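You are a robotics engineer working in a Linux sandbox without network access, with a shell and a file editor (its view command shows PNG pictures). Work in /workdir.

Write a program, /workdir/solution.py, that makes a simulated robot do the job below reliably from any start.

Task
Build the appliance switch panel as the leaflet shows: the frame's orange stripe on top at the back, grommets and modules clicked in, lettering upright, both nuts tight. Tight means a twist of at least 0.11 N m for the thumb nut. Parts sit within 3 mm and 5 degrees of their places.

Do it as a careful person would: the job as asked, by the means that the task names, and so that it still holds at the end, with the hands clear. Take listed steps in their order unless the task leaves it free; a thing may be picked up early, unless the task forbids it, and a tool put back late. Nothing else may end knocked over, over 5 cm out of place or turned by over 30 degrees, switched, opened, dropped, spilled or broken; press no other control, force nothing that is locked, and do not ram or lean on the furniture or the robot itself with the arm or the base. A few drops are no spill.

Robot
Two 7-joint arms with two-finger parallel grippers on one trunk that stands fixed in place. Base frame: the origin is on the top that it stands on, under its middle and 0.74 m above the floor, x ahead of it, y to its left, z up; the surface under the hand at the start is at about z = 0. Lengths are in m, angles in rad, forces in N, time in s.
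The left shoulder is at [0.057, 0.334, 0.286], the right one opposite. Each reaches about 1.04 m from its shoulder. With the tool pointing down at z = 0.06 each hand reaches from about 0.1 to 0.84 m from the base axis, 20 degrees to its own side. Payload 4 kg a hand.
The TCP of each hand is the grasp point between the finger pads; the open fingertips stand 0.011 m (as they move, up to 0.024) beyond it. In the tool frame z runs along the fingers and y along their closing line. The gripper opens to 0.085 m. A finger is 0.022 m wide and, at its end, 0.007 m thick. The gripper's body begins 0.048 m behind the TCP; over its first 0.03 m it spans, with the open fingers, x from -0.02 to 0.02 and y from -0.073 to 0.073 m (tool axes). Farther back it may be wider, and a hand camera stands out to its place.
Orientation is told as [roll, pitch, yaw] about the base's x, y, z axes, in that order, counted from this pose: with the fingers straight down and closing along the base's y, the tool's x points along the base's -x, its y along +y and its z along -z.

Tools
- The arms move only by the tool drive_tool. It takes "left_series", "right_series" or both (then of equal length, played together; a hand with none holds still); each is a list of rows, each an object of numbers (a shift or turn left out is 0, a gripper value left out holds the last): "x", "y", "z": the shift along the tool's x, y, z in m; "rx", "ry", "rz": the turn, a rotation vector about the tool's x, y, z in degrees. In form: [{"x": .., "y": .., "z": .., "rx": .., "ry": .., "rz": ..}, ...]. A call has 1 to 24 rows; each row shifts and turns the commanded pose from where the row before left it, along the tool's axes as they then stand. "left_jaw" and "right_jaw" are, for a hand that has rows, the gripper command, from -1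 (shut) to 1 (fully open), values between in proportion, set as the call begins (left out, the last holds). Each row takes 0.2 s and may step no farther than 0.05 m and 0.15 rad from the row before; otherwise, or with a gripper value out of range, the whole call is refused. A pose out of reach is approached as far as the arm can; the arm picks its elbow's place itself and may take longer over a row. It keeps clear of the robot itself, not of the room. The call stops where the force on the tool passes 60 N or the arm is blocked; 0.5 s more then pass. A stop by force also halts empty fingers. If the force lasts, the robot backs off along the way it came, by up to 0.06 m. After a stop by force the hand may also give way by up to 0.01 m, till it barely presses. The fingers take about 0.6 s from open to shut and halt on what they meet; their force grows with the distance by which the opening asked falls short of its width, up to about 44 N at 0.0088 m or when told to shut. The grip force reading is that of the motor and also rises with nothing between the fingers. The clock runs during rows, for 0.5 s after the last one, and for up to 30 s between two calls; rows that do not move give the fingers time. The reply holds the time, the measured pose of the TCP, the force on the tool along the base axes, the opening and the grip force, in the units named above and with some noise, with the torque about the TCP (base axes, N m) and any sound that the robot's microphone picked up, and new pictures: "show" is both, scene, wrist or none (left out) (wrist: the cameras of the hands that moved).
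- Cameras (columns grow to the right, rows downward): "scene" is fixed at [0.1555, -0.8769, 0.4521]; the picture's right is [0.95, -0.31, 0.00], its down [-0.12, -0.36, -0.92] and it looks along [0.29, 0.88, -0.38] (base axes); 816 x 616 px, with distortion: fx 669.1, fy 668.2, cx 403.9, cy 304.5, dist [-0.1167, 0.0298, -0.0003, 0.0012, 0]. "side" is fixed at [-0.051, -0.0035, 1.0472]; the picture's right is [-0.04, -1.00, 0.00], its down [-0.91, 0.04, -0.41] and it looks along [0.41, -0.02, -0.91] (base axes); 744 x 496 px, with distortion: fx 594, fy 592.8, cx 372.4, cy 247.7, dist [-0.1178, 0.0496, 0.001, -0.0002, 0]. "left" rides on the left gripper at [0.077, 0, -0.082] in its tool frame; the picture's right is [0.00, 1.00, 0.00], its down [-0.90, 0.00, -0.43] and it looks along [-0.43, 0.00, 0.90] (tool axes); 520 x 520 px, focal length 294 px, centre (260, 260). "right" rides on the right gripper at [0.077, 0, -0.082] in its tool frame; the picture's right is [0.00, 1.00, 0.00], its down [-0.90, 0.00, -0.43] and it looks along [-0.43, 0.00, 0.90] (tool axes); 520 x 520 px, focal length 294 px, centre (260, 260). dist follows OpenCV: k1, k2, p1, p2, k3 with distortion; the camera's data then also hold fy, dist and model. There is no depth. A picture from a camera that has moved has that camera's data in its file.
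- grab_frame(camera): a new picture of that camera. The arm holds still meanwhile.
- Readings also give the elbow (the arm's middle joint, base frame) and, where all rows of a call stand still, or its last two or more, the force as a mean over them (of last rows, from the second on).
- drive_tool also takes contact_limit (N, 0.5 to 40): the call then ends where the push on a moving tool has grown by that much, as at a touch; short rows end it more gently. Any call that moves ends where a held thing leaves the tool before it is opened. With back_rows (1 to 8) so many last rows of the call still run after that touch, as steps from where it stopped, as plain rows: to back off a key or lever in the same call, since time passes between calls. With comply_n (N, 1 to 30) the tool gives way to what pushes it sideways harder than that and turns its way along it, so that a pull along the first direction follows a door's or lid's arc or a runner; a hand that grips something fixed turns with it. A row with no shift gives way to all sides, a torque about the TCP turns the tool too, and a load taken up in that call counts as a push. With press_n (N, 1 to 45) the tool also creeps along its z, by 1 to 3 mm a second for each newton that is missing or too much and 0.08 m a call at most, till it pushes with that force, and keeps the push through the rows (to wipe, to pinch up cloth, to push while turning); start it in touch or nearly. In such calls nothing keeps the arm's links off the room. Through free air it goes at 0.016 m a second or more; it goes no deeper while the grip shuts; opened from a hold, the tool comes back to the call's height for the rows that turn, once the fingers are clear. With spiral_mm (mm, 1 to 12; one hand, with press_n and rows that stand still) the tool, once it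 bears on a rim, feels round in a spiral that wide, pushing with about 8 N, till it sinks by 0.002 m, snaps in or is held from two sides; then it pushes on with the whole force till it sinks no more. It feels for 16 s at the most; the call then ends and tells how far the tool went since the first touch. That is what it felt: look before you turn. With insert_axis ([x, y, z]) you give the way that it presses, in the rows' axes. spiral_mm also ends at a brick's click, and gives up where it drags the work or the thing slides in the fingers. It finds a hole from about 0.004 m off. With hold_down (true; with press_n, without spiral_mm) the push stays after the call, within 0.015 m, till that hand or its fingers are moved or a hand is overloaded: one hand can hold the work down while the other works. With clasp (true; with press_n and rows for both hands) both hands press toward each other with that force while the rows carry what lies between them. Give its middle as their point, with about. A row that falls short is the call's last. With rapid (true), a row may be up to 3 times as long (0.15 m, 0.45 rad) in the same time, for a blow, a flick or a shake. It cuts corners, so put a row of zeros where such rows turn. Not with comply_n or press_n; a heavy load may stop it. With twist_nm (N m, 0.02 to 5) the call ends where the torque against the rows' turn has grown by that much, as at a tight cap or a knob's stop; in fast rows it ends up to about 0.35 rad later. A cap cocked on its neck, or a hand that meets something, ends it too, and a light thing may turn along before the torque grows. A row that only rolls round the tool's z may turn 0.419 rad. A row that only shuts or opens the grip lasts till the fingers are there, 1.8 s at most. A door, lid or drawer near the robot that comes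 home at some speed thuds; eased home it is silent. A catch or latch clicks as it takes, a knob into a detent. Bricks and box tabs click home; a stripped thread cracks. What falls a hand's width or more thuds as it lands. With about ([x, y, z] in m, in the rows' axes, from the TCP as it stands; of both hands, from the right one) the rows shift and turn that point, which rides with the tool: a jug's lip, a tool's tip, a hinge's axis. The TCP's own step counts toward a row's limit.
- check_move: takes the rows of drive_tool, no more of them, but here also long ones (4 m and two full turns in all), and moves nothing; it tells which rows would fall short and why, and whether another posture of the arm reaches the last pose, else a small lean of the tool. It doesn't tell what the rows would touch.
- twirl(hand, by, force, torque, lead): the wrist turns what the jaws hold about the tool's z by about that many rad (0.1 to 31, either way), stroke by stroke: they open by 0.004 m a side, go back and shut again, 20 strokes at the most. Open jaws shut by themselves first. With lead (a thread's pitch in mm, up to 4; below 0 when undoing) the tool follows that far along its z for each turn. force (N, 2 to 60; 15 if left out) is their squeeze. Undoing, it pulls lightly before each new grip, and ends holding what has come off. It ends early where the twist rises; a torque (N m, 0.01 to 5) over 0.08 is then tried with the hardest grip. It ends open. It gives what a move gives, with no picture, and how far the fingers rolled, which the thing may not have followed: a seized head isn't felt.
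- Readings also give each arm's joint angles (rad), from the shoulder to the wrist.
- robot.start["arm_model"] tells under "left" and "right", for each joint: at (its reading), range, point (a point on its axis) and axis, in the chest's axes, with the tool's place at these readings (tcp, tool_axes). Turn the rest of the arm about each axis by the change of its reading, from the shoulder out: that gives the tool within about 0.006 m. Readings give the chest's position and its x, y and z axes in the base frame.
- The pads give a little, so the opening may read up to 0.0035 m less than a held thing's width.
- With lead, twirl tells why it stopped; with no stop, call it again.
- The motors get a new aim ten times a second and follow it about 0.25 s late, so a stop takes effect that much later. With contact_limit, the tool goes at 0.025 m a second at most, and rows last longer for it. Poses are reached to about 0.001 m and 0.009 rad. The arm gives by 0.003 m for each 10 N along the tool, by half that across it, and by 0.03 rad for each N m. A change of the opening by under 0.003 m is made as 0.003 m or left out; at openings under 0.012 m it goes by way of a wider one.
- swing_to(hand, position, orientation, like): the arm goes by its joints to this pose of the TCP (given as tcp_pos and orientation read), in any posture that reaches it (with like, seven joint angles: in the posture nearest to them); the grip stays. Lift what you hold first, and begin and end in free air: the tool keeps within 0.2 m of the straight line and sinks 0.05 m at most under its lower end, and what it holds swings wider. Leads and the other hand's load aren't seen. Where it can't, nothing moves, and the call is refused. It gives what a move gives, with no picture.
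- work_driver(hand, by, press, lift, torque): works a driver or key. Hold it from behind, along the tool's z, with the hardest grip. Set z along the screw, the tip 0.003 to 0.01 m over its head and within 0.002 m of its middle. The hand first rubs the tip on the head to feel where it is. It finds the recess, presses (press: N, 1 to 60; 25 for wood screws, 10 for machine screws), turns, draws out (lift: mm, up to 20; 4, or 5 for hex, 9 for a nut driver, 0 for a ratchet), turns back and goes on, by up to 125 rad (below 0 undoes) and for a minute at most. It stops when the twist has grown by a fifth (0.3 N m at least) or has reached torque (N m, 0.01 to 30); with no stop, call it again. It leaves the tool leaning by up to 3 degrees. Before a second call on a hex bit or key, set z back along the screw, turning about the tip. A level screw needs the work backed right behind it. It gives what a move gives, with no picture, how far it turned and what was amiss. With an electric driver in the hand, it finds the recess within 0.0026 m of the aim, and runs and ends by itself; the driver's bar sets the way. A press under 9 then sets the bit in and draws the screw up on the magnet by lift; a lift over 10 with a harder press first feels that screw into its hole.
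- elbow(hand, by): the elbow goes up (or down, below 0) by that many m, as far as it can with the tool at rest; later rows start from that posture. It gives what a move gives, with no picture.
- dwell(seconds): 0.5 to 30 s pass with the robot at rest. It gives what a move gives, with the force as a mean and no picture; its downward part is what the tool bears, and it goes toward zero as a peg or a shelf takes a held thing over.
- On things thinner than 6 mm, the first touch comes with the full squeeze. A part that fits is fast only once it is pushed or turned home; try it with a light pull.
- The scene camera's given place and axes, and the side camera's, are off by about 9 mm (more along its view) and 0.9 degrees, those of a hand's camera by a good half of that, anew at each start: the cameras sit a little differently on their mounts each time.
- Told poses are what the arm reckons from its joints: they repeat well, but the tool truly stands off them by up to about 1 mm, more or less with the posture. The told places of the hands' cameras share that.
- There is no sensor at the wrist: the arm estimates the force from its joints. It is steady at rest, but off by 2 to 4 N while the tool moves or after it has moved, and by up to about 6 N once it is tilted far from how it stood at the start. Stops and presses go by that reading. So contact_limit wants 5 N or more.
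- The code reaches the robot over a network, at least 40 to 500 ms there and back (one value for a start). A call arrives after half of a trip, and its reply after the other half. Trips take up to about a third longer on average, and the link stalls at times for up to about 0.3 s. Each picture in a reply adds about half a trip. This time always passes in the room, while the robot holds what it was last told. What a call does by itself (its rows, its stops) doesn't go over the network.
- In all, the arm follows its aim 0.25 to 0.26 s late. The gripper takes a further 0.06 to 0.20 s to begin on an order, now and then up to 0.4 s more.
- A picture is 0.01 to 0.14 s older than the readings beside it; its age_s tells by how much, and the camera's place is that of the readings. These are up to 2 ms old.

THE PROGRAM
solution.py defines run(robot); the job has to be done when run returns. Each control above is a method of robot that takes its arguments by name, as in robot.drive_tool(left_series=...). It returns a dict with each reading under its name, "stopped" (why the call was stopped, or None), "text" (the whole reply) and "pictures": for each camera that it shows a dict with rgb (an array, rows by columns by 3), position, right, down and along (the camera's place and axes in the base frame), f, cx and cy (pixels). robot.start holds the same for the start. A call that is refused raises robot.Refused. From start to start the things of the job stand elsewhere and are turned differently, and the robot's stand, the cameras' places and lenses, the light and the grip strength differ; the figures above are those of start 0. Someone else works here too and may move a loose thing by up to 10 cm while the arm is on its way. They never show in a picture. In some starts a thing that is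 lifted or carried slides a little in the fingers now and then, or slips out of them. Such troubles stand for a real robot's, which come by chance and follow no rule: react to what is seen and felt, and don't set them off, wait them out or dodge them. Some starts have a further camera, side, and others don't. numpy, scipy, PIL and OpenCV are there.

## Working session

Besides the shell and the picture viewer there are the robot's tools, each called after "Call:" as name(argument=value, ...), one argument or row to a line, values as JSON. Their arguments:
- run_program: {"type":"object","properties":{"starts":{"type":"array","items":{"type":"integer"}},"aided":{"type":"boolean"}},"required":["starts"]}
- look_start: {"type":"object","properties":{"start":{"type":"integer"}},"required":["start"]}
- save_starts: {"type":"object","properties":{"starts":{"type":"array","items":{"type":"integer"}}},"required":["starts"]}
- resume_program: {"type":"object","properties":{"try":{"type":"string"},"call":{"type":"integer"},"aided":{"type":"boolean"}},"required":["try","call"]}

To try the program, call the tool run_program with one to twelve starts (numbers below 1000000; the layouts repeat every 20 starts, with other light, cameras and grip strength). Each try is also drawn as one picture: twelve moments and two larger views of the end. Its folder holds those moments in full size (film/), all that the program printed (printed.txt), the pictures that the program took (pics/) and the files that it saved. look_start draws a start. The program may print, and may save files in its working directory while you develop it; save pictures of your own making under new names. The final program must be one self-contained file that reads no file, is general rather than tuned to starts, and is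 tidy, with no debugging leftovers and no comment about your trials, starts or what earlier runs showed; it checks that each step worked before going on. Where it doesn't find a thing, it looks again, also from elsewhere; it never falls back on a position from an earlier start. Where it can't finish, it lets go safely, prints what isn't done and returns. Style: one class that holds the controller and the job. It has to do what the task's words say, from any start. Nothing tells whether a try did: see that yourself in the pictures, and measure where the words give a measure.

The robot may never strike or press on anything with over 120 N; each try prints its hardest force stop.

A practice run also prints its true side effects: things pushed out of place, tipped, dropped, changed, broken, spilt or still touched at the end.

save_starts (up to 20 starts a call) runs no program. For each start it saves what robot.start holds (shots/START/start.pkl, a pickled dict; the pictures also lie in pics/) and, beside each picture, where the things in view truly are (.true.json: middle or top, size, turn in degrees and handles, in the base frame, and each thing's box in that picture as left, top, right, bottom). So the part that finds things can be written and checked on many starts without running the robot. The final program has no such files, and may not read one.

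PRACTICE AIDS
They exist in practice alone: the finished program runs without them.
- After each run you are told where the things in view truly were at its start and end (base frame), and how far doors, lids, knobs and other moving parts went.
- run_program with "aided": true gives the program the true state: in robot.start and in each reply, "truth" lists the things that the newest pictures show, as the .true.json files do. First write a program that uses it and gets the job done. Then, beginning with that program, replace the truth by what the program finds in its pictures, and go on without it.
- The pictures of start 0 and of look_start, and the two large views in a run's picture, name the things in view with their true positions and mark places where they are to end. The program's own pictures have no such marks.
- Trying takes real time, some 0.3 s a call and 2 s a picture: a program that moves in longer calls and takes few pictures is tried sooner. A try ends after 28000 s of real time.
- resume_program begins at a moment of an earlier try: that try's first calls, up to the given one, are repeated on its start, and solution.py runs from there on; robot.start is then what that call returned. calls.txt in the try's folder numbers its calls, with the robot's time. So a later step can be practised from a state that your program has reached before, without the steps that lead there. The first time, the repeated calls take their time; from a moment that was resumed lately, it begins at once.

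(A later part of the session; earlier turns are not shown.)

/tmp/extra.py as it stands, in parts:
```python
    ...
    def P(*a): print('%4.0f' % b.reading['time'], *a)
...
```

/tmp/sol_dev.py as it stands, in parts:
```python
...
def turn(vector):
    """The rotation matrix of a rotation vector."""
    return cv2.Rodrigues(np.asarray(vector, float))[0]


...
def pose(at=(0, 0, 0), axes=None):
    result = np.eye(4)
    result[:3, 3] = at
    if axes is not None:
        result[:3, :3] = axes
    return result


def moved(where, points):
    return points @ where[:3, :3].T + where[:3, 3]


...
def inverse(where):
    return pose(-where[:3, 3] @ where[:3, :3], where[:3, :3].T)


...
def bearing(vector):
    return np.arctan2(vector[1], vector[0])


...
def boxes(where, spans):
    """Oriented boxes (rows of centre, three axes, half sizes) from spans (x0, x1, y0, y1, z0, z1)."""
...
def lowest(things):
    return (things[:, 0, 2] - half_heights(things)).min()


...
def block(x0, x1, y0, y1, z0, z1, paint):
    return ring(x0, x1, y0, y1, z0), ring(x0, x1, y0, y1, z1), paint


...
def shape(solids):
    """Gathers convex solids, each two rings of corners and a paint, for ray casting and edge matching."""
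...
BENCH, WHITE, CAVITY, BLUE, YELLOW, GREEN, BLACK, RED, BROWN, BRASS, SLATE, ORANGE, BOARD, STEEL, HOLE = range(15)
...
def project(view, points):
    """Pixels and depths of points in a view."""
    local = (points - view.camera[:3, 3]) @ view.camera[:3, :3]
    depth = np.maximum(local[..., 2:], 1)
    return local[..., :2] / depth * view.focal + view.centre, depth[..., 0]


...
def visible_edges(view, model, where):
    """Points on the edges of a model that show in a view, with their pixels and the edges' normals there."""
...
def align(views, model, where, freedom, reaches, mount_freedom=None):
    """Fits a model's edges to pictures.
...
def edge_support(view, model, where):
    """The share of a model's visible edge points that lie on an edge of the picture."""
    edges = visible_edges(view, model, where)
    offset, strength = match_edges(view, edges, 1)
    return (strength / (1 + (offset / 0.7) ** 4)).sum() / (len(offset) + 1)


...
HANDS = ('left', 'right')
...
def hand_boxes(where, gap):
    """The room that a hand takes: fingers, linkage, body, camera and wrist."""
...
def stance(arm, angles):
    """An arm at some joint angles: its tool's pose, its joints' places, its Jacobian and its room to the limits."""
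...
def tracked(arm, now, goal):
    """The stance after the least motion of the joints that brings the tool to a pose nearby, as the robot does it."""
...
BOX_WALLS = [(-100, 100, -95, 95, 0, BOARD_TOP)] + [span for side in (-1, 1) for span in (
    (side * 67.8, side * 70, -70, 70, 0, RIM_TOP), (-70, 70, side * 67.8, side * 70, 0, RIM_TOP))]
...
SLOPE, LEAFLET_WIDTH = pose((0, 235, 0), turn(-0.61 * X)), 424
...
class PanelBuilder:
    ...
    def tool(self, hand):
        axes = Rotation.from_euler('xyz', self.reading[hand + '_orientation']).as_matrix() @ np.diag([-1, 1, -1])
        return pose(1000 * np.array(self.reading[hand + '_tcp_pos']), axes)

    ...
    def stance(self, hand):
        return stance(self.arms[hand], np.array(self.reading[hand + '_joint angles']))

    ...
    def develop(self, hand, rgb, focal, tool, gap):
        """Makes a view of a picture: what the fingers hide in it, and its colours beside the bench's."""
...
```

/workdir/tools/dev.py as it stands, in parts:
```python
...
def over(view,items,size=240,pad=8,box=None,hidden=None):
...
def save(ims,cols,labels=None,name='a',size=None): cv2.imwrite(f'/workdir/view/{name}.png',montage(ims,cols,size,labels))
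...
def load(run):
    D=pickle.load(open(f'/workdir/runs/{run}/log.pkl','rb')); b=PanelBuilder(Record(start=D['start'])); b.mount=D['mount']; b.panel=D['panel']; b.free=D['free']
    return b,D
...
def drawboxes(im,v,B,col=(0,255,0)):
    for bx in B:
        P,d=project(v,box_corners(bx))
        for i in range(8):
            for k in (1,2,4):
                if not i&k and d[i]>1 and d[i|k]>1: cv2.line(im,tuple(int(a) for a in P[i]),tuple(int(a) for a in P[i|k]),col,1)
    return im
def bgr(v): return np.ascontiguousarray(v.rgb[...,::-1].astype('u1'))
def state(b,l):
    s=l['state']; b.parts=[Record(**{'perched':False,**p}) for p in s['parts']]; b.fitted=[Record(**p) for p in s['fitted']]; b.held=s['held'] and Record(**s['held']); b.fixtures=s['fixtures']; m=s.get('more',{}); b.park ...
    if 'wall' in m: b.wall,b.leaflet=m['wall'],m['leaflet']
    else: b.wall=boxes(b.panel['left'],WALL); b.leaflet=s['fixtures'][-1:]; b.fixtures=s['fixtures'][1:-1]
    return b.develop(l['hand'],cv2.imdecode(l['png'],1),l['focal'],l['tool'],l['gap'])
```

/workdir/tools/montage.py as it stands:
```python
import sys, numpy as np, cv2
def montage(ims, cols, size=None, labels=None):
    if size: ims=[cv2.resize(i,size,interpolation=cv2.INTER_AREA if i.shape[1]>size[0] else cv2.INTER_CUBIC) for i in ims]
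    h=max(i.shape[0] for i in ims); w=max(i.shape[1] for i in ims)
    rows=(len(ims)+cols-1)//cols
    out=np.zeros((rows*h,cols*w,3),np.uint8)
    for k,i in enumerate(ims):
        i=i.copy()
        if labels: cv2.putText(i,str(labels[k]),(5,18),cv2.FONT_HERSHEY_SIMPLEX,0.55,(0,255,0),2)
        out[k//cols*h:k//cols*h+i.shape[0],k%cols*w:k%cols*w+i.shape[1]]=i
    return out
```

```bash
cd /workdir; export OMP_NUM_THREADS=1; cat > /tmp/a1.py <<'EOF'
exec(open('/workdir/tools/dev.py').read())
b,D=load('027_start39')
for c in D['calls']:
    r=c[3]
    if c[0]=='check_move' or not 868<r['time']<893: continue
    b.reading=r
    print(c[0],c[1],'%.1f'%r['time'],[ (k,len(v)) for k,v in c[2].items() if 'series' in k],c[2].get('hand'),str(r['stopped'])[:200])
    for h in HANDS: print('     ',h,b.tool(h)[:3,3],b.tool(h)[:3,2],b.tool(h)[:3,0],np.array(r[h+'_joint angles']),np.array(r[h+'_elbow'])*1000,r[h+'_contact_force'])
l=D['log'][64]; state(b,l); print(b.panel['left'][:3,3],[(p.kind,p.where[:3,3].round()) for p in b.parts]); print(b.leaflet)
for n in range(62,71): print(n,D['log'][n]['t'],[(t['name'][:12],np.round(np.array(t['centre'])*1000)) for t in D['log'][n]['truth'] if 'fuse mod' in t['name'] or 'red' in t['name']])
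EOF
python3 /tmp/a1.py
```

```text
drive_tool set_down 869.1 [('left_series', 1)] None None
      left [395.7 230.   27.7] [-0.34  0.   -0.94] [ 0.94  0.01 -0.34] [ 0.32  0.76  0.14  1.85 -0.21  0.89 -0.04] [339.1 243.  589. ] [1.8, 1.2, 4.0]
      right [  85.6 -697.9  219. ] [ 0.  0. -1.] [0.88 0.48 0.  ] [-1.22  0.25  0.36  1.89 -0.1   1.03  2.12] [  90.9 -431.1  693. ] [1.2, -0.3, -1.4]
drive_tool set_down 871.1 [('left_series', 3)] None None
      left [395.7 230.   27.7] [-0.34  0.   -0.94] [ 0.94  0.   -0.34] [ 0.32  0.76  0.14  1.85 -0.21  0.89 -0.04] [338.8 244.  589.1] [2.5, 0.8, 0.1]
      right [  85.6 -697.9  219. ] [ 0.  0. -1.] [0.88 0.48 0.  ] [-1.22  0.25  0.36  1.89 -0.1   1.03  2.12] [  90.9 -431.1  693. ] [1.0, -0.2, -1.3]
drive_tool set_down 872.1 [('left_series', 2)] None None
      left [396.7 229.4  86.7] [-0.33  0.   -0.94] [ 0.94  0.   -0.33] [ 0.33  0.64  0.16  1.82 -0.18  1.03 -0.07] [301.  253.1 622.1] [0.6, -0.8, -0.5]
      right [  85.6 -697.9  219.1] [ 0.  0. -1.] [0.88 0.48 0.  ] [-1.22  0.25  0.36  1.89 -0.1   1.03  2.12] [  90.9 -431.1  693. ] [1.0, -0.2, -1.2]
drive_tool cross 875.6 [('left_series', 12)] None None
      left [273.6 623.2 180.8] [-0.04 -0.09 -0.99] [ 0.47  0.88 -0.1 ] [-0.53  0.38  0.58  1.89 -0.25  1.04  0.14] [194.2 415.9 675.1] [0.3, 0.2, 0.5]
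      right [  85.6 -697.9  219. ] [ 0.  0. -1.] [0.88 0.48 0.  ] [-1.22  0.25  0.36  1.89 -0.1   1.03  2.12] [  90.9 -431.1  693. ] [1.0, -0.3, -1.4]
swing_to swing 877.9 [] left None
      left [240.5 647.2 186.2] [-0.02 -0.08 -1.  ] [ 0.38  0.92 -0.09] [-1.07  0.34  0.    1.87 -0.02  1.02 -0.09] [121.8 455.2 683.1] [0.7, 2.0, -0.5]
      right [  85.6 -697.9  219. ] [ 0.  0. -1.] [0.88 0.48 0.  ] [-1.22  0.25  0.36  1.89 -0.1   1.03  2.12] [  90.9 -431.1  693. ] [1.0, -0.4, -1.4]
drive_tool cross 879.9 [('left_series', 5)] None None
      left [ 85.9 698.4 221. ] [ 0.    0.01 -1.  ] [-0.  1.  0.] [-1.34  0.24  0.21  1.89 -0.06  1.02  0.  ] [ 78.1 429.  695.1] [-0.4, 1.4, -0.2]
      right [  85.7 -697.8  219. ] [ 0.  0. -1.] [0.88 0.48 0.  ] [-1.22  0.25  0.36  1.89 -0.1   1.03  2.12] [  90.9 -431.1  693. ] [1.0, -0.4, -1.3]
drive_tool cross 886.3 [('right_series', 24)] None None
      left [ 86.5 698.4 220.8] [ 0.    0.01 -1.  ] [-0.    1.    0.01] [-1.33  0.24  0.21  1.89 -0.06  1.02 -0.  ] [ 78.  429.1 693.8] [-0.2, 1.3, -0.4]
      right [ 598.2 -304.   241.4] [ 0.16 -0.28 -0.95] [-0.52  0.8  -0.32] [ 0.1   0.53 -0.2   1.42  0.46  1.15  1.7 ] [ 273.1 -314.9  648.9] [1.0, -0.2, 0.0]
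drive_tool cross 891.4 [('right_series', 22)] None stopped in row 22 (right hand): the force on the tool passed its limit at 93 N (the readings are from after the stop); the commanded pose is now the measured one
      left [ 86.4 698.4 220.8] [ 0.    0.01 -1.  ] [-0.    1.    0.01] [-1.33  0.24  0.21  1.89 -0.06  1.02 -0.  ] [ 78.  429.1 693.8] [0.1, 1.4, -0.1]
      right [376.  237.  188.8] [ 0.44  0.06 -0.9 ] [-0.9   0.02 -0.43] [ 1.06  0.8  -0.39  1.21  0.79  1.12  1.49] [212.1 -73.1 581.8] [0.5, 0.5, 0.1]
[264.94  10.21   0.17] [('brown carrier', array([112., 133.,  -0.])), ('brown carrier', array([ 95., -25.,  -0.])), ('nut', array([409.,  57.,   0.])), ('nut', array([445., -75.,  -0.])), ('red carrier', array([456., 164.,   0.])), ('fuse module', array([314., 426.,  11.])), ('red carrier', array([ 45., 208.,  -0.])), ('cover', array([ 403., -250.,   11.])), ('fuse module', array([413., 230.,  11.]))]
[[[655.94  66.61  92.17]
  [  0.    -1.    -0.  ]
  [  0.82   0.    -0.57]
  [  0.57   0.     0.82]
  [218.    75.   165.  ]]]
62 853.0 [('red fuse car', array([ 50., 209.,  16.])), ('red fuse car', array([455., 164.,  16.])), ('fuse module', array([228., 197.,  12.])), ('fuse module', array([233.,  22.,  62.])), ('fuse module', array([233.,  48.,  62.])), ('fuse module', array([297., 428.,  12.]))]
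63 865.1 [('red fuse car', array([ 50., 209.,  16.])), ('red fuse car', array([455., 164.,  16.])), ('fuse module', array([395., 231.,  71.])), ('fuse module', array([233.,  22.,  62.])), ('fuse module', array([233.,  48.,  62.])), ('fuse module', array([297., 428.,  12.]))]
64 899.8 [('red fuse car', array([ 50., 209.,  16.])), ('red fuse car', array([266., 211.,  16.])), ('fuse module', array([162., 351.,  12.])), ('fuse module', array([233.,  22.,  62.])), ('fuse module', array([233.,  48.,  62.])), ('fuse module', array([212., 473.,  12.]))]
65 923.4 [('red fuse car', array([ 50., 209.,  16.])), ('red fuse car', array([266., 211.,  16.])), ('fuse module', array([162., 351.,  12.])), ('fuse module', array([233.,  22.,  62.])), ('fuse module', array([233.,  48.,  62.])), ('fuse module', array([212., 473.,  12.]))]
66 947.0 [('red fuse car', array([ 50., 209.,  16.])), ('red fuse car', array([264., 209.,  16.])), ('fuse module', array([162., 351.,  12.])), ('fuse module', array([233.,  22.,  62.])), ('fuse module', array([233.,  48.,  62.])), ('fuse module', array([212., 473.,  12.]))]
67 951.0 [('red fuse car', array([ 50., 209.,  16.])), ('red fuse car', array([264., 209.,  16.])), ('fuse module', array([162., 351.,  12.])), ('fuse module', array([233.,  22.,  62.])), ('fuse module', array([233.,  48.,  62.])), ('fuse module', array([212., 473.,  12.]))]
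68 956.1 [('red fuse car', array([ 50., 209.,  16.])), ('red fuse car', array([264., 209.,  16.])), ('fuse module', array([162., 351.,  12.])), ('fuse module', array([233.,  22.,  62.])), ('fuse module', array([233.,  48.,  62.])), ('fuse module', array([212., 473.,  12.]))]
69 959.3 [('red fuse car', array([ 50., 209.,  16.])), ('red fuse car', array([264., 209.,  16.])), ('fuse module', array([162., 351.,  12.])), ('fuse module', array([233.,  22.,  62.])), ('fuse module', array([233.,  48.,  62.])), ('fuse module', array([212., 473.,  12.]))]
70 963.2 [('red fuse car', array([ 50., 209.,  16.])), ('red fuse car', array([264., 209.,  16.])), ('fuse module', array([162., 351.,  12.])), ('fuse module', array([233.,  22.,  62.])), ('fuse module', array([233.,  48.,  62.])), ('fuse module', array([212., 473.,  12.]))]
```

```bash
cd /workdir; export OMP_NUM_THREADS=1; cat > /tmp/a2.py <<'EOF'
exec(open('/workdir/tools/dev.py').read())
b,D=load('027_start39'); C=D['calls']
k=[i for i,c in enumerate(C) if '93 N' in str(c[3].get('stopped'))][0]
print([(c[0],c[3].get('text','')[:300]) for c in C[k-3:k-1]])
b.reading=C[k-3][3]; T=b.tool('right'); now=b.stance('right'); arm=b.arms['right']
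for c in C[k-1:k+1]:
    for n,r in enumerate(c[2]['right_series']):
        T=T@pose(1000*np.array([r['x'],r['y'],r['z']]),turn(np.radians([r['rx'],r['ry'],r['rz']])))
        now=tracked(arm,now,T)
        if n%3==0 or n>17: print(n+1,T[:3,3].round(),T[:3,2],now.angles,'low %.0f'%lowest(hand_boxes(T,51)))
    b.reading=c[3]; print('actual',b.tool('right')[:3,3],np.array(b.reading['right_joint angles']))
print(arm.limits)
EOF
python3 /tmp/a2.py; grep -n " 886\.\| 891\." runs/027_start39/calls.txt | cut -c1-300
```

```text
[('drive_tool', ''), ('check_move', 'every row is in reach')]
1 [  86. -698.  239.] [ 0.  0. -1.] [-1.21  0.22  0.36  1.85 -0.09  1.09  2.1 ] low 218
4 [ 161. -707.  239.] [-0.03 -0.02 -1.  ] [-1.06  0.26  0.28  1.8  -0.04  1.08  2.06] low 217
7 [ 243. -699.  239.] [-0.06 -0.06 -1.  ] [-0.91  0.3   0.19  1.74  0.03  1.08  2.  ] low 217
10 [ 326. -673.  239.] [-0.06 -0.11 -0.99] [-0.75  0.33  0.11  1.69  0.09  1.09  1.95] low 217
13 [ 406. -627.  240.] [-0.05 -0.16 -0.99] [-0.58  0.37  0.04  1.63  0.16  1.09  1.89] low 216
16 [ 479. -561.  240.] [-0.02 -0.21 -0.98] [-0.4   0.42 -0.03  1.57  0.24  1.1   1.84] low 216
19 [ 540. -477.  240.] [ 0.03 -0.25 -0.97] [-0.21  0.46 -0.09  1.52  0.31  1.12  1.78] low 216
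20 [ 556. -445.  240.] [ 0.06 -0.26 -0.96] [-0.15  0.47 -0.11  1.5   0.34  1.12  1.77] low 216
21 [ 570. -411.  240.] [ 0.08 -0.26 -0.96] [-0.08  0.49 -0.13  1.48  0.37  1.13  1.75] low 216
22 [ 582. -376.  240.] [ 0.1  -0.27 -0.96] [-0.02  0.5  -0.15  1.46  0.39  1.14  1.73] low 216
23 [ 592. -340.  240.] [ 0.13 -0.27 -0.95] [ 0.05  0.52 -0.16  1.44  0.42  1.14  1.72] low 216
24 [ 599. -302.  240.] [ 0.16 -0.28 -0.95] [ 0.11  0.54 -0.18  1.42  0.44  1.15  1.7 ] low 216
actual [ 598.2 -304.   241.4] [ 0.1   0.53 -0.2   1.42  0.46  1.15  1.7 ]
1 [ 603. -264.  240.] [ 0.18 -0.27 -0.94] [ 0.18  0.55 -0.2   1.4   0.47  1.16  1.69] low 217
4 [ 599. -143.  241.] [ 0.27 -0.25 -0.93] [ 0.39  0.6  -0.24  1.33  0.55  1.18  1.64] low 217
7 [566. -22. 241.] [ 0.35 -0.21 -0.91] [ 0.6   0.65 -0.28  1.27  0.62  1.21  1.61] low 217
10 [506.  95. 241.] [ 0.43 -0.13 -0.89] [ 0.81  0.7  -0.32  1.2   0.7   1.24  1.58] low 217
13 [465. 149. 241.] [ 0.46 -0.09 -0.88] [ 0.92  0.72 -0.33  1.17  0.73  1.25  1.57] low 217
16 [417. 199. 241.] [ 0.48 -0.04 -0.87] [ 1.03  0.75 -0.35  1.13  0.77  1.27  1.56] low 218
19 [382. 230. 207.] [ 0.5   0.   -0.87] [ 1.11  0.8  -0.34  1.17  0.82  1.21  1.5 ] low 183
20 [382. 230. 172.] [ 0.5   0.   -0.87] [ 1.11  0.83 -0.33  1.21  0.84  1.14  1.44] low 148
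21 [382. 230. 137.] [ 0.5   0.   -0.87] [ 1.12  0.87 -0.31  1.25  0.87  1.08  1.39] low 114
22 [382. 230. 102.] [ 0.5   0.   -0.87] [ 1.13  0.91 -0.29  1.28  0.89  1.02  1.33] low 79
actual [376.  237.  188.8] [ 1.06  0.8  -0.39  1.21  0.79  1.12  1.49]
[[-3.05 -2.2  -3.05  0.03 -3.05 -2.04 -3.05]
 [ 3.05  2.2   3.05  2.53  3.05  2.04  3.05]]
559:559 886.3 s drive_tool
560:560 891.4 s drive_tool
561:561 891.7 s check_move
```

```bash
cd /workdir; export OMP_NUM_THREADS=1; ls runs/027_start39/film; cat > /tmp/a3.py <<'EOF'
exec(open('/workdir/tools/dev.py').read())
b,D=load('027_start39'); ims=[]
for n in (62,63,64,66):
    ims.append(over(state(b,D['log'][n]),[],400,box=(260,260,520)))
F=sorted(glob.glob('runs/027_start39/film/*'))
print(F)
save(ims,4,['62','63','64','66'])
for c in D['calls']:
    if c[3].get('heard') and 800<c[3]['time']<1100: print(c[3]['time'],c[3]['heard'])
EOF
python3 /tmp/a3.py
```

```text
00_0s.png
01_35s.png
02_103s.png
03_152s.png
04_218s.png
05_308s.png
06_489s.png
07_675s.png
08_878s.png
09_1040s.png
10_1218s.png
11_1424s.png
['runs/027_start39/film/00_0s.png', 'runs/027_start39/film/01_35s.png', 'runs/027_start39/film/02_103s.png', 'runs/027_start39/film/03_152s.png', 'runs/027_start39/film/04_218s.png', 'runs/027_start39/film/05_308s.png', 'runs/027_start39/film/06_489s.png', 'runs/027_start39/film/07_675s.png', 'runs/027_start39/film/08_878s.png', 'runs/027_start39/film/09_1040s.png', 'runs/027_start39/film/10_1218s.png', 'runs/027_start39/film/11_1424s.png']
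844.0 snap
```

View /workdir/view/a.png

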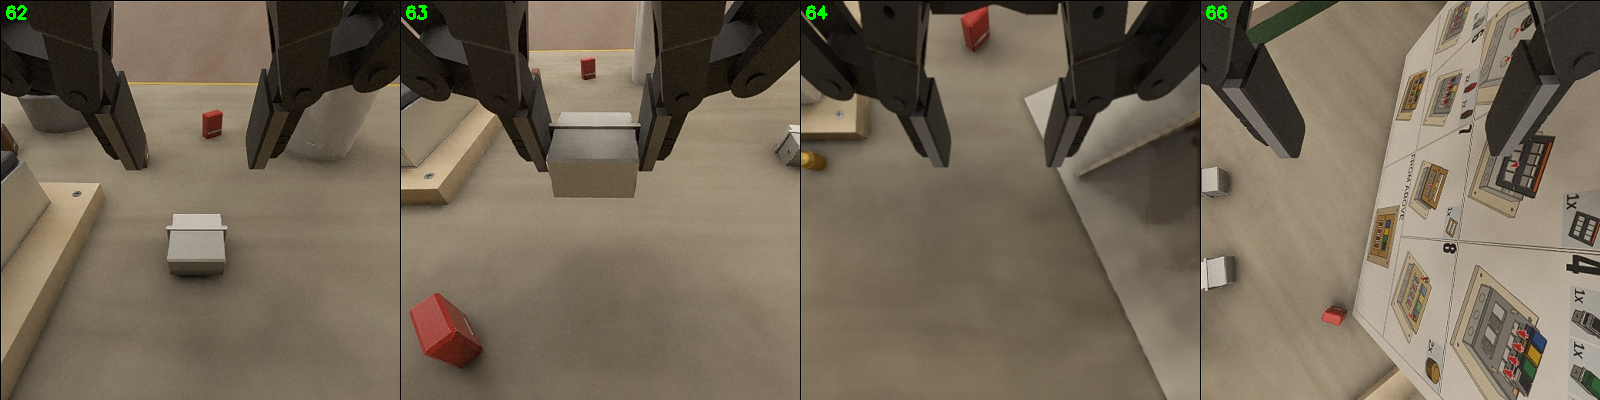

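View /workdir/runs/027_start39/film/08_878s.png

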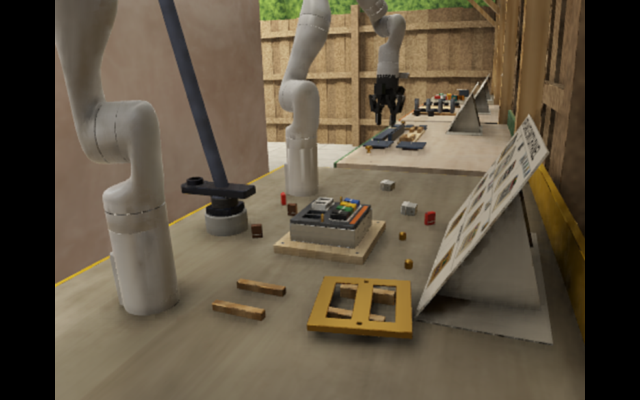

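```bash
cd /workdir; export OMP_NUM_THREADS=1; cat > /tmp/a4.py <<'EOF'
exec(open('/workdir/tools/dev.py').read())
b,D=load('027_start39'); ims=[]; L=[]
state(b,D['log'][62]); leaf=b.leaflet
for n in range(0,16):
    l=D['log'][n]; v=b.develop(l['hand'],cv2.imdecode(l['png'],1),l['focal'],l['tool'],l['gap'])
    px,dp=project(v,np.array([520,60,40.]))
    if dp>1 and np.abs(px-260).max()<260: ims.append(np.ascontiguousarray(drawboxes(bgr(v),v,leaf)[::-1,::-1])); L.append(str(n))
save(ims[:6],3,L[:6])
EOF
python3 /tmp/a4.py
```

```text
(no output)
```

View /workdir/view/a.png

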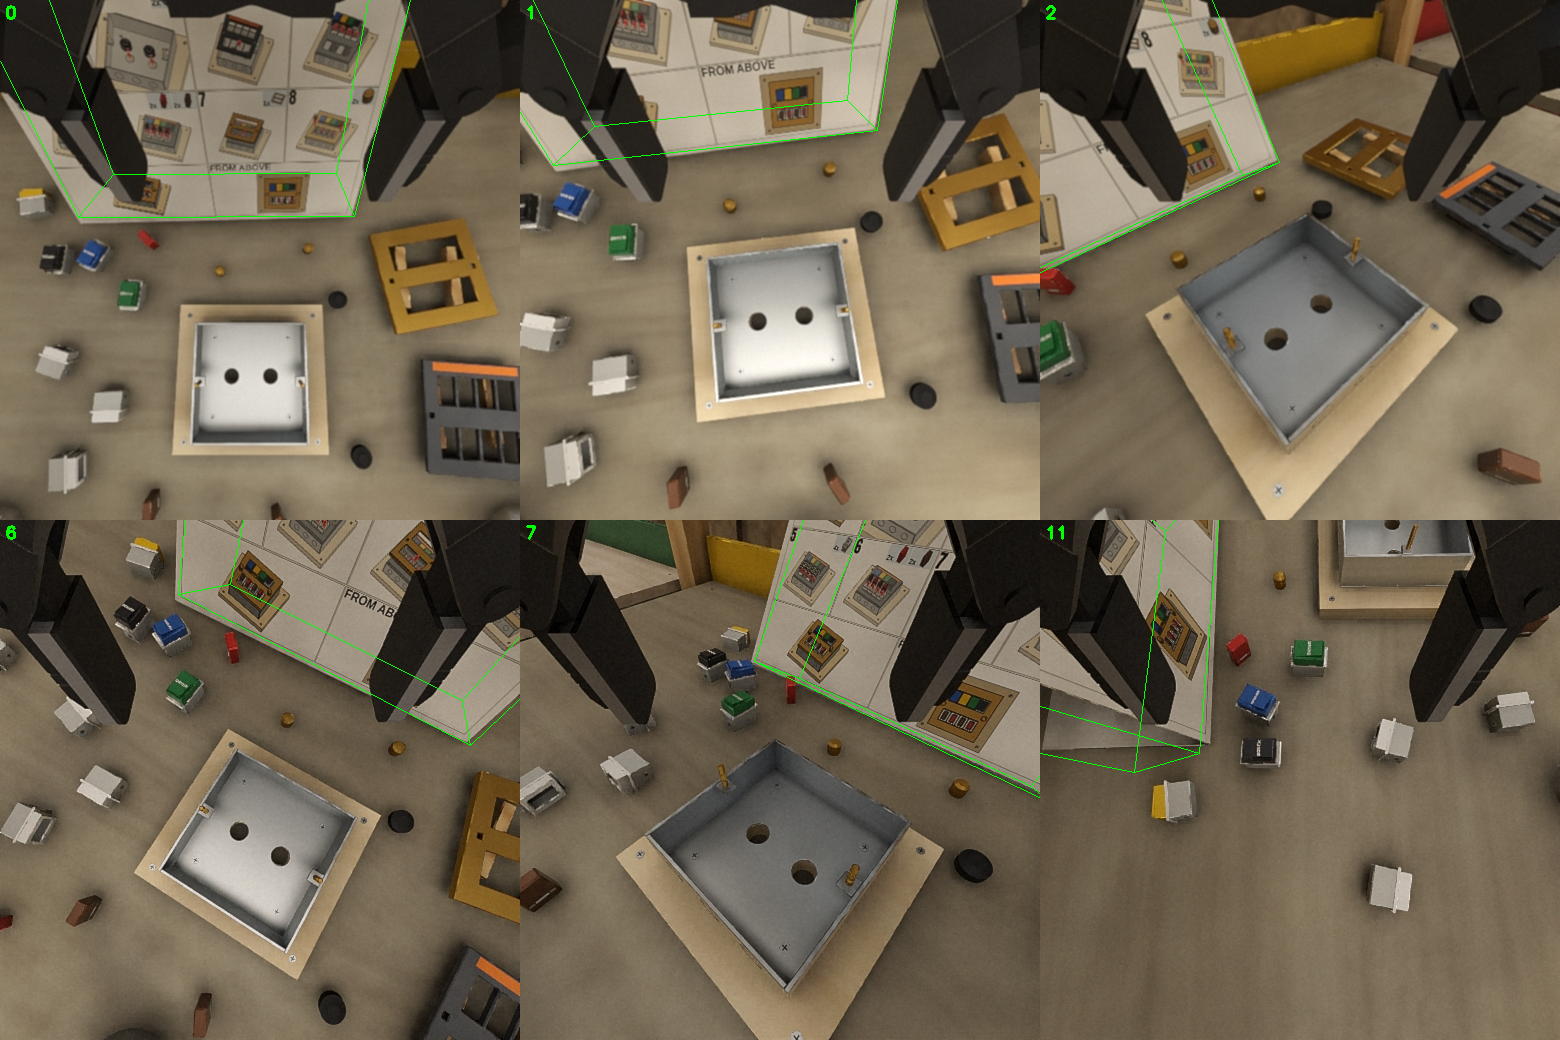

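```bash
cd /workdir; export OMP_NUM_THREADS=1; cat > /tmp/a5.py <<'EOF'
exec(open('/workdir/tools/dev.py').read())
ims=[];L=[]
for run in ('027_start39','027_start27','027_start41','027_start44'):
    b,D=load(run); state(b,D['log'][30]); p=D['start']['pictures']['scene']
    A=np.stack([p['right'],p['down'],p['along']],1); c=np.array(p['position'])*1000
    K=np.array([[p['f'],0,p['cx']],[0,p.get('fy',p['f']),p['cy']],[0,0,1]])
    im=np.ascontiguousarray(cv2.undistort(p['rgb'][...,::-1],K,np.array(p['dist'])))
    v=Record(camera=pose(c,A),focal=p['f'],centre=np.array([p['cx'],p['cy']]))
    drawboxes(im,v,np.vstack([b.leaflet,boxes(b.panel['left'],BOX_WALLS[:1])])); ims.append(im[40:560,300:816]); L.append(run)
save(ims,2,L,size=700)
EOF
python3 /tmp/a5.py
```

```text
Traceback (most recent call last):
  File "/tmp/a5.py", line 10, in <module>
    save(ims,2,L,size=700)
    ~~~~^^^^^^^^^^^^^^^^^^
  File "<string>", line 19, in save
  File "/workdir/tools/montage.py", line 3, in montage
    if size: ims=[cv2.resize(i,size,interpolation=cv2.INTER_AREA if i.shape[1]>size[0] else cv2.INTER_CUBIC) for i in ims]
                                                                               ~~~~^^^
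TypeError: 'int' object is not subscriptable
```

```bash
cd /workdir; export OMP_NUM_THREADS=1; sed -i 's/size=700/size=(660,660)/' /tmp/a5.py; python3 /tmp/a5.py
```

```text
(no output)
```

View /workdir/view/a.png

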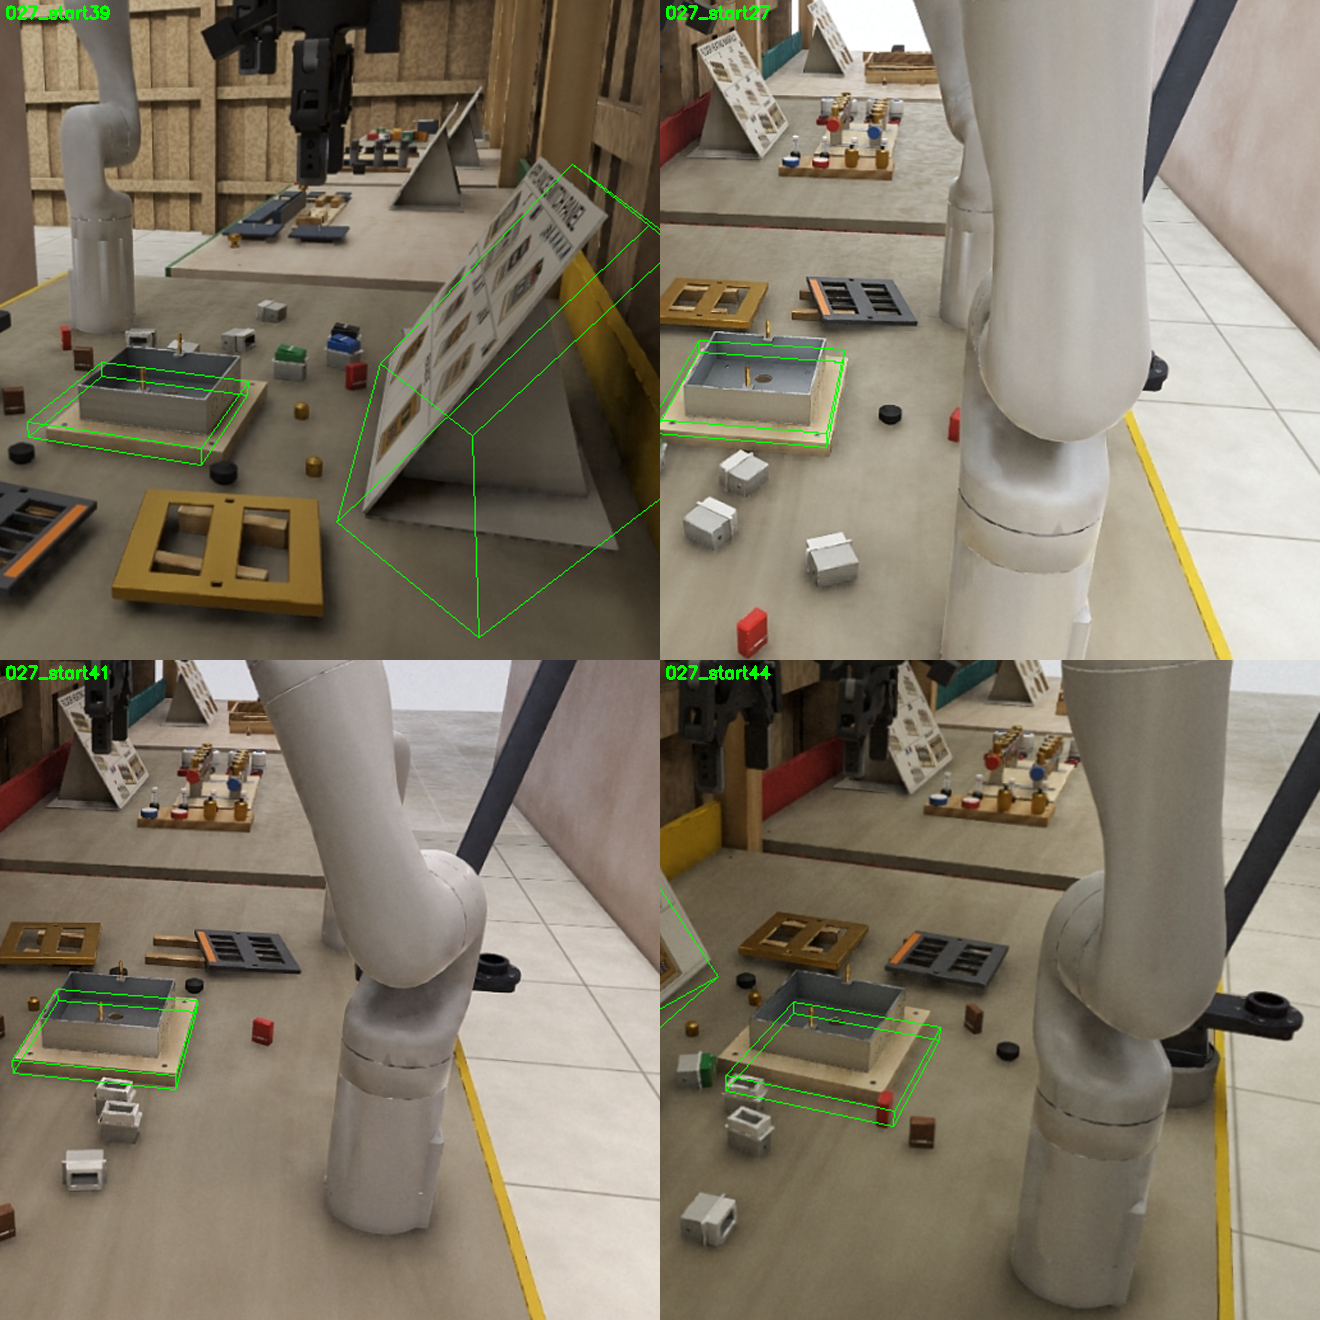

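```bash
cd /workdir; export OMP_NUM_THREADS=1; cat > /tmp/a6.py <<'EOF'
exec(open('/workdir/tools/dev.py').read())
M=shape([block(-212,212,0,2,0,300,WHITE)])
ims=[];L=[]
for run in sorted(glob.glob('runs/02[57]_*')):
    run=run[5:]; b,D=load(run); state(b,D['log'][25]); leaf=b.leaflet; P=b.panel['left']; mid=moved(inverse(P),leaf[0,0])[0]
    V=[b.develop(l['hand'],cv2.imdecode(l['png'],1),l['focal'],l['tool'],l['gap']) for l in D['log'][:12]]
    V=[v for v in V if len(visible_edges(v,M,P@SLOPE@pose((mid,0,0))).points)>10]
    R=[]
    for a in (0.4,0.5,0.6):
        W=align(V,M,P@pose((mid,235,0),turn(-a*X)),np.diag([.08,.08,.05,10,10,1]),(12,9,6,4,3,2,1.5,1))
        R.append((np.mean([edge_support(v,M,W) for v in V]),W))
    s,W=max(R,key=lambda r:r[0]); Q=inverse(P)@W
    print(run,len(V),'%.2f'%s,'mid %.0f'%mid,Q[:3,3].round(),'slope %.1f yaw %.1f'%(np.degrees(np.arccos(Q[2,2])),np.degrees(bearing(Q[:3,0]))),'box',P[:2,3].round(),flush=True)
    if run[-2:] in ('39','27','41'):
        for v in V[:3]: ims.append(over(v,[(M,W)],440,box=(260,260,520)))
save(ims,3)
EOF
python3 /tmp/a6.py
```

```text
025_start13 7 0.57 mid -52 [-48. 248.   1.] slope 26.6 yaw 0.2 box [314. 110.]
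025_start15 8 0.47 mid -40 [-36. 239.   2.] slope 28.8 yaw 0.9 box [314. 110.]
025_start16 9 0.56 mid -36 [-31. 244.   2.] slope 28.1 yaw -1.3 box [365. 110.]
025_start17 8 0.72 mid -60 [-62. 239.   4.] slope 29.7 yaw -0.5 box [365.  11.]
025_start18 8 0.75 mid -20 [-18. 239.   3.] slope 29.4 yaw 1.2 box [365.   9.]
025_start19 6 0.57 mid -56 [-56. 228.   3.] slope 30.0 yaw 2.8 box [265.  10.]
025_start2 7 0.67 mid -90 [-88. 245.   2.] slope 29.7 yaw 1.2 box [264.  60.]
025_start20 8 0.70 mid -30 [-27. 237.   2.] slope 29.3 yaw 1.0 box [363. -39.]
025_start21 7 0.59 mid -58 [-56. 237.   2.] slope 29.8 yaw 0.6 box [365.  61.]
025_start23 8 0.65 mid 38 [ 39. 242.   3.] slope 28.6 yaw -0.3 box [315.  10.]
025_start5 7 0.58 mid -76 [-74. 240.   2.] slope 30.7 yaw 1.2 box [266. -40.]
025_start9 7 0.74 mid 12 [  8. 240.   3.] slope 29.8 yaw -1.1 box [286. -53.]
027_start27 7 0.68 mid -22 [-23. 239.   2.] slope 27.5 yaw -0.6 box [315. -40.]
027_start31 8 0.67 mid -44 [-43. 242.   2.] slope 28.4 yaw 0.0 box [315. 110.]
027_start32 7 0.67 mid -64 [-69. 214.   3.] slope 29.4 yaw 1.3 box [364.  60.]
027_start33 7 0.71 mid -52 [-50. 246.   4.] slope 29.7 yaw 0.4 box [315. 110.]
027_start35 7 0.63 mid -40 [-37. 238.   2.] slope 30.2 yaw 1.4 box [315. 110.]
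027_start37 8 0.67 mid -62 [-60. 239.   3.] slope 29.5 yaw -0.9 box [365.  11.]
027_start38 8 0.76 mid -20 [-18. 238.   3.] slope 29.5 yaw 0.8 box [365.  10.]
027_start39 6 0.57 mid -56 [-54. 228.   3.] slope 29.9 yaw 1.9 box [265.  10.]
027_start40 8 0.78 mid -30 [-28. 237.   3.] slope 29.5 yaw 1.0 box [365. -40.]
027_start41 7 0.61 mid -58 [-56. 236.   2.] slope 30.7 yaw 0.8 box [365.  60.]
027_start44 7 0.61 mid -50 [-48. 235.   2.] slope 31.3 yaw 0.5 box [365.  60.]
027_start46 8 0.49 mid -108 [-124.  230.    1.] slope 34.5 yaw 5.1 box [366. -40.]
```

View /workdir/view/a.png

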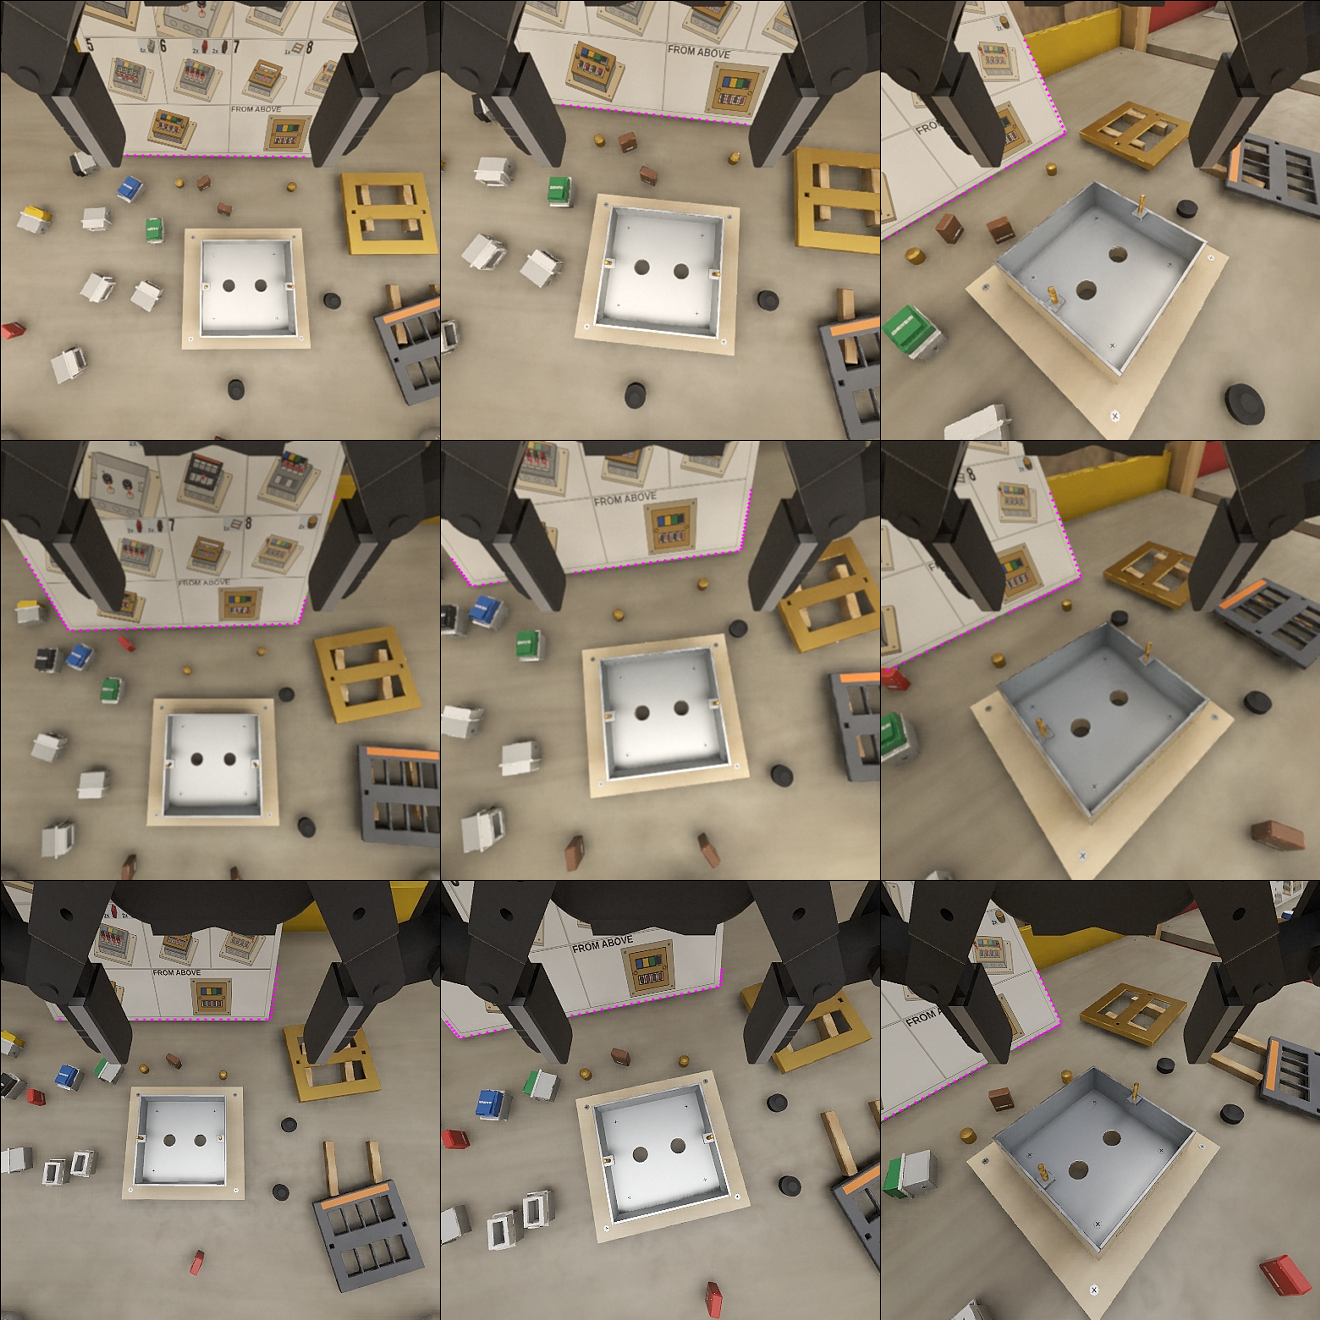

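```bash
cd /workdir; export OMP_NUM_THREADS=1; grep -n "SLOPE\|LEAFLET\|furnish\|leaflet" src/*.py tools/sim.py | cut -c1-170; cat tools/sim.py | head -80
```

```text
src/1_geometry.py:4:Panel axes: x to the right, y to the back (toward the leaflet), z up from the bench.
src/3_detect.py:78:def facing_leaflet(where):
src/4_hand.py:157:# The panel as the leaflet shows it, step by step: each part's kind and its seat in the panel's axes.
src/4_hand.py:163:# The room that the box takes, the slope of the leaflet behind it and the wall behind that, in the panel's axes.
src/4_hand.py:168:SLOPE, LEAFLET_WIDTH = pose((0, 235, 0), turn(-0.61 * X)), 424
src/5_motion.py:18:        self.wall, self.leaflet = boxes(pose(), []), boxes(pose(), [])
src/5_motion.py:55:        return np.vstack([self.fixtures, self.leaflet] + known)
src/5_motion.py:74:        """The room that an arm has to spare toward the mast, the wall, the leaflet and the other arm."""
src/5_motion.py:76:        gaps = distances(middles, np.vstack([MAST, self.wall, self.leaflet])).min(1).reshape(-1, 2) - LINK_RADII
src/6_look.py:47:        """Finds the box from high above, and gives its pose with y toward the leaflet."""
src/6_look.py:53:                return facing_leaflet(levelled(best.where))
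src/6_look.py:83:        panel = facing_leaflet(levelled(max(best, key=lambda box: box.edges).where))
src/6_look.py:84:        sightings = [(view, project(view, moved(facing_leaflet(box.where), model.corners))[0])
src/7_map.py:8:        self.furnish(standing, panel, 0, 80)
src/7_map.py:14:        self.furnish(standing, self.panel['left'], self.leaflet_middle(views), 6)
src/7_map.py:19:    def furnish(self, standing, panel, middle, margin):
src/7_map.py:20:        """Puts the box, the leaflet and the wall on the map."""
src/7_map.py:21:        half = LEAFLET_WIDTH / 2 + margin
src/7_map.py:23:        self.leaflet = boxes(panel @ SLOPE, [(middle - half, middle + half, 0, 150, 0, 330)])
src/7_map.py:25:    def leaflet_middle(self, views):
src/7_map.py:26:        """How far to the right of the box the leaflet stands."""
src/7_map.py:31:            pixels, depth = project(view, moved(self.panel[view.hand] @ SLOPE, points))
src/7_map.py:34:        span = LEAFLET_WIDTH // 2 + 1
src/7_map.py:117:        taken = footprint(view, np.vstack([self.leaflet] + [self.room_of(part) for part in alike]))
tools/sim.py:57:    def leaflet_middle(s,views): return s.true_middle
tools/sim.py:91:                bad='mast' if clearance(L,MAST)<=8 else 'wall' if clearance(L,s.wall)<=8 else 'leaf' if clearance(L,s.leaflet)<=8 else 'arm' if clearance(
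tools/sim.py:104:    lf=st.get('more',{}).get('leaflet',st['fixtures'][-1:]); b.true_middle=moved(inverse(b.true_panel),lf[0,0])[0]
exec(open('/workdir/tools/dev.py').read())
def sat_tracked(arm,now,goal):
    for share in (0.5,1,1,1):
        e=np.r_[(goal-now.tool)[:3,3]/1000,turn_vector(goal[:3,:3]@now.tool[:3,:3].T)]; J=now.jacobian.copy()
        for _ in range(2):
            st=J.T@np.linalg.solve(J@J.T+1e-5*np.eye(6),e); J[:,((now.angles>=arm.limits[1]-1e-6)&(st>0))|((now.angles<=arm.limits[0]+1e-6)&(st<0))]=0
        now=stance(arm,np.clip(now.angles+share*st.clip(-.6,.6),*arm.limits))
    return now
class Fake:
    Refused=type('Refused',(Exception,),{})
    def __init__(s,start):
        s.arms={h:arm_of(start,h) for h in HANDS}; s.now={h:stance(s.arms[h],np.array(start[h+'_joint angles'])) for h in HANDS}
        s.gap={h:85. for h in HANDS}; s.t=0; s.width=0; s.start=start; s.n=dict(calls=0,rows=0,elbow=0,swing=0,short=0); s.trace=[]
    def reply(s,stopped=None):
        r=dict(time=s.t,stopped=stopped,text='')
        for h in HANDS:
            T=s.now[h].tool; r[h+'_tcp_pos']=T[:3,3]/1000; r[h+'_orientation']=Rotation.from_matrix(T[:3,:3]@np.diag([-1,1,-1])).as_euler('xyz')
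            r[h+'_gripper_width']=s.gap[h]/1000; r[h+'_joint angles']=s.now[h].angles.copy()
        return r
    def go(s,h,rows):
        now=s.now[h]; T=now.tool; a=s.arms[h]; short=False; tr=[]
        for r in rows:
            E=T@pose(1000*np.array([r.get(k,0) for k in 'xyz']),turn(np.radians([r.get(k,0) for k in('rx','ry','rz')])))
            for W in steps_along(T,[E]): now=sat_tracked(a,now,W)
            T=E
            if apart(now.tool,T)[0]>3 or apart(now.tool,T)[1]>0.02: short=True
            tr.append(now)
        return now,short,tr
    def drive_tool(s,**k):
        h='left' if 'left_series' in k else 'right'; rows=k[h+'_series']
        assert 1<=len(rows)<=24
        for r in rows: assert np.linalg.norm([r.get(a,0) for a in 'xyz'])<=0.05 and np.radians(np.linalg.norm([r.get(a,0) for a in('rx','ry','rz')]))<=0.15
        s.now[h],short,tr=s.go(h,rows); s.n['short']+=short; s.trace+=[(h,x) for x in tr]
        if short: print('   SHORT',h,s.now[h].angles,s.now[h].tool[:3,3])
        if h+'_jaw' in k: s.gap[h]=(k[h+'_jaw']+1)*42.5 or s.width
        s.t+=0.2*len(rows)+0.8; s.n['calls']+=1; s.n['rows']+=len(rows); return s.reply()
    def check_move(s,**k):
        h='left' if 'left_series' in k else 'right'
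        return dict(text='fall short' if s.go(h,k[h+'_series'])[1] else '')
    def elbow(s,hand,by): s.now[hand]=real_elbow(s.arms[hand],s.now[hand]); s.t+=2; s.n['elbow']+=1; return s.reply()
    def swing_to(s,hand,position,orientation,like): s.t+=0.9+2.9*np.abs(s.now[hand].angles-like).max(); s.now[hand]=stance(s.arms[hand],np.array(like)); s.n['swing']+=1; return s.reply()
class Sim(PanelBuilder):
    slide=0; verbose=0
    said=0
    def P(s,*a):
        s.said+=1
        if s.said<9 or s.verbose: print('%5.0f'%s.robot.t,*a)
    def photo(s,hand): s.robot.t+=1.5; return Record(hand=hand,tool=s.tool(hand),rgb=None,focal=0)
    def develop(s,*a): return None
    def find_box(s):
        for hand,x,y in (('right',340,0),('right',300,-150),('left',300,150),('right',450,-100)):
            if s.look(hand,np.array([x,y,0.]),440,(QUARTER,-QUARTER,np.pi)): return s.true_panel
    def fit_mount(s,hand,views,panel):
        s.panel[hand]=panel
        if len(views)<5: s.P('calibration views',hand,len(views))
        return len(views)>2
    def leaflet_middle(s,views): return s.true_middle
    def observe(s,view,but=None): pass
    def search(s,found):
        if s.true_parts:
            n=[0]
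            def cnt(): n[0]+=1; return n[0]>9
            PanelBuilder.search(s,cnt); s.parts,s.true_parts=s.true_parts,None; s.P('surveyed')
        return found()
    def review(s,view,part,closely=False): return True
    def pick(s,plan,at):
        s.robot.width=plan.width
        if s.verbose: s.P('PLAN',plan.part.kind,plan.part.where[:3,3].round(),'%.1f'%plan.part.where[2,2],plan.hand,plan.aim,'%.1f'%plan.cost)
        s.picks+=1; return PanelBuilder.pick(s,plan,at)
    def inspect(s):
        part=s.held
        if s.slide and s.rng.random()<s.slide:
            part.grip=part.grip@pose((0,0,15))@pose(s.rng.normal(0,1.5,3)*(1,0,1),turn(Y*s.rng.normal(0,0.05 if part.kind in OUTLINES else 0.25)))@pose((0,0,-15))
        return s.photo(part.hand)
    def seat_in(s,view,kind,at): return s.panel[view.hand]@pose(at)
    def press(s,hand,goal,force,**o): s.heard='snap'; return 0
    def tighten(s,seat): pass
    def seen_in_seat(s,hand,kind,seat): return True
    def cross(s,hand,goal,gap=None):
        r=PanelBuilder.cross(s,hand,goal,gap)
```

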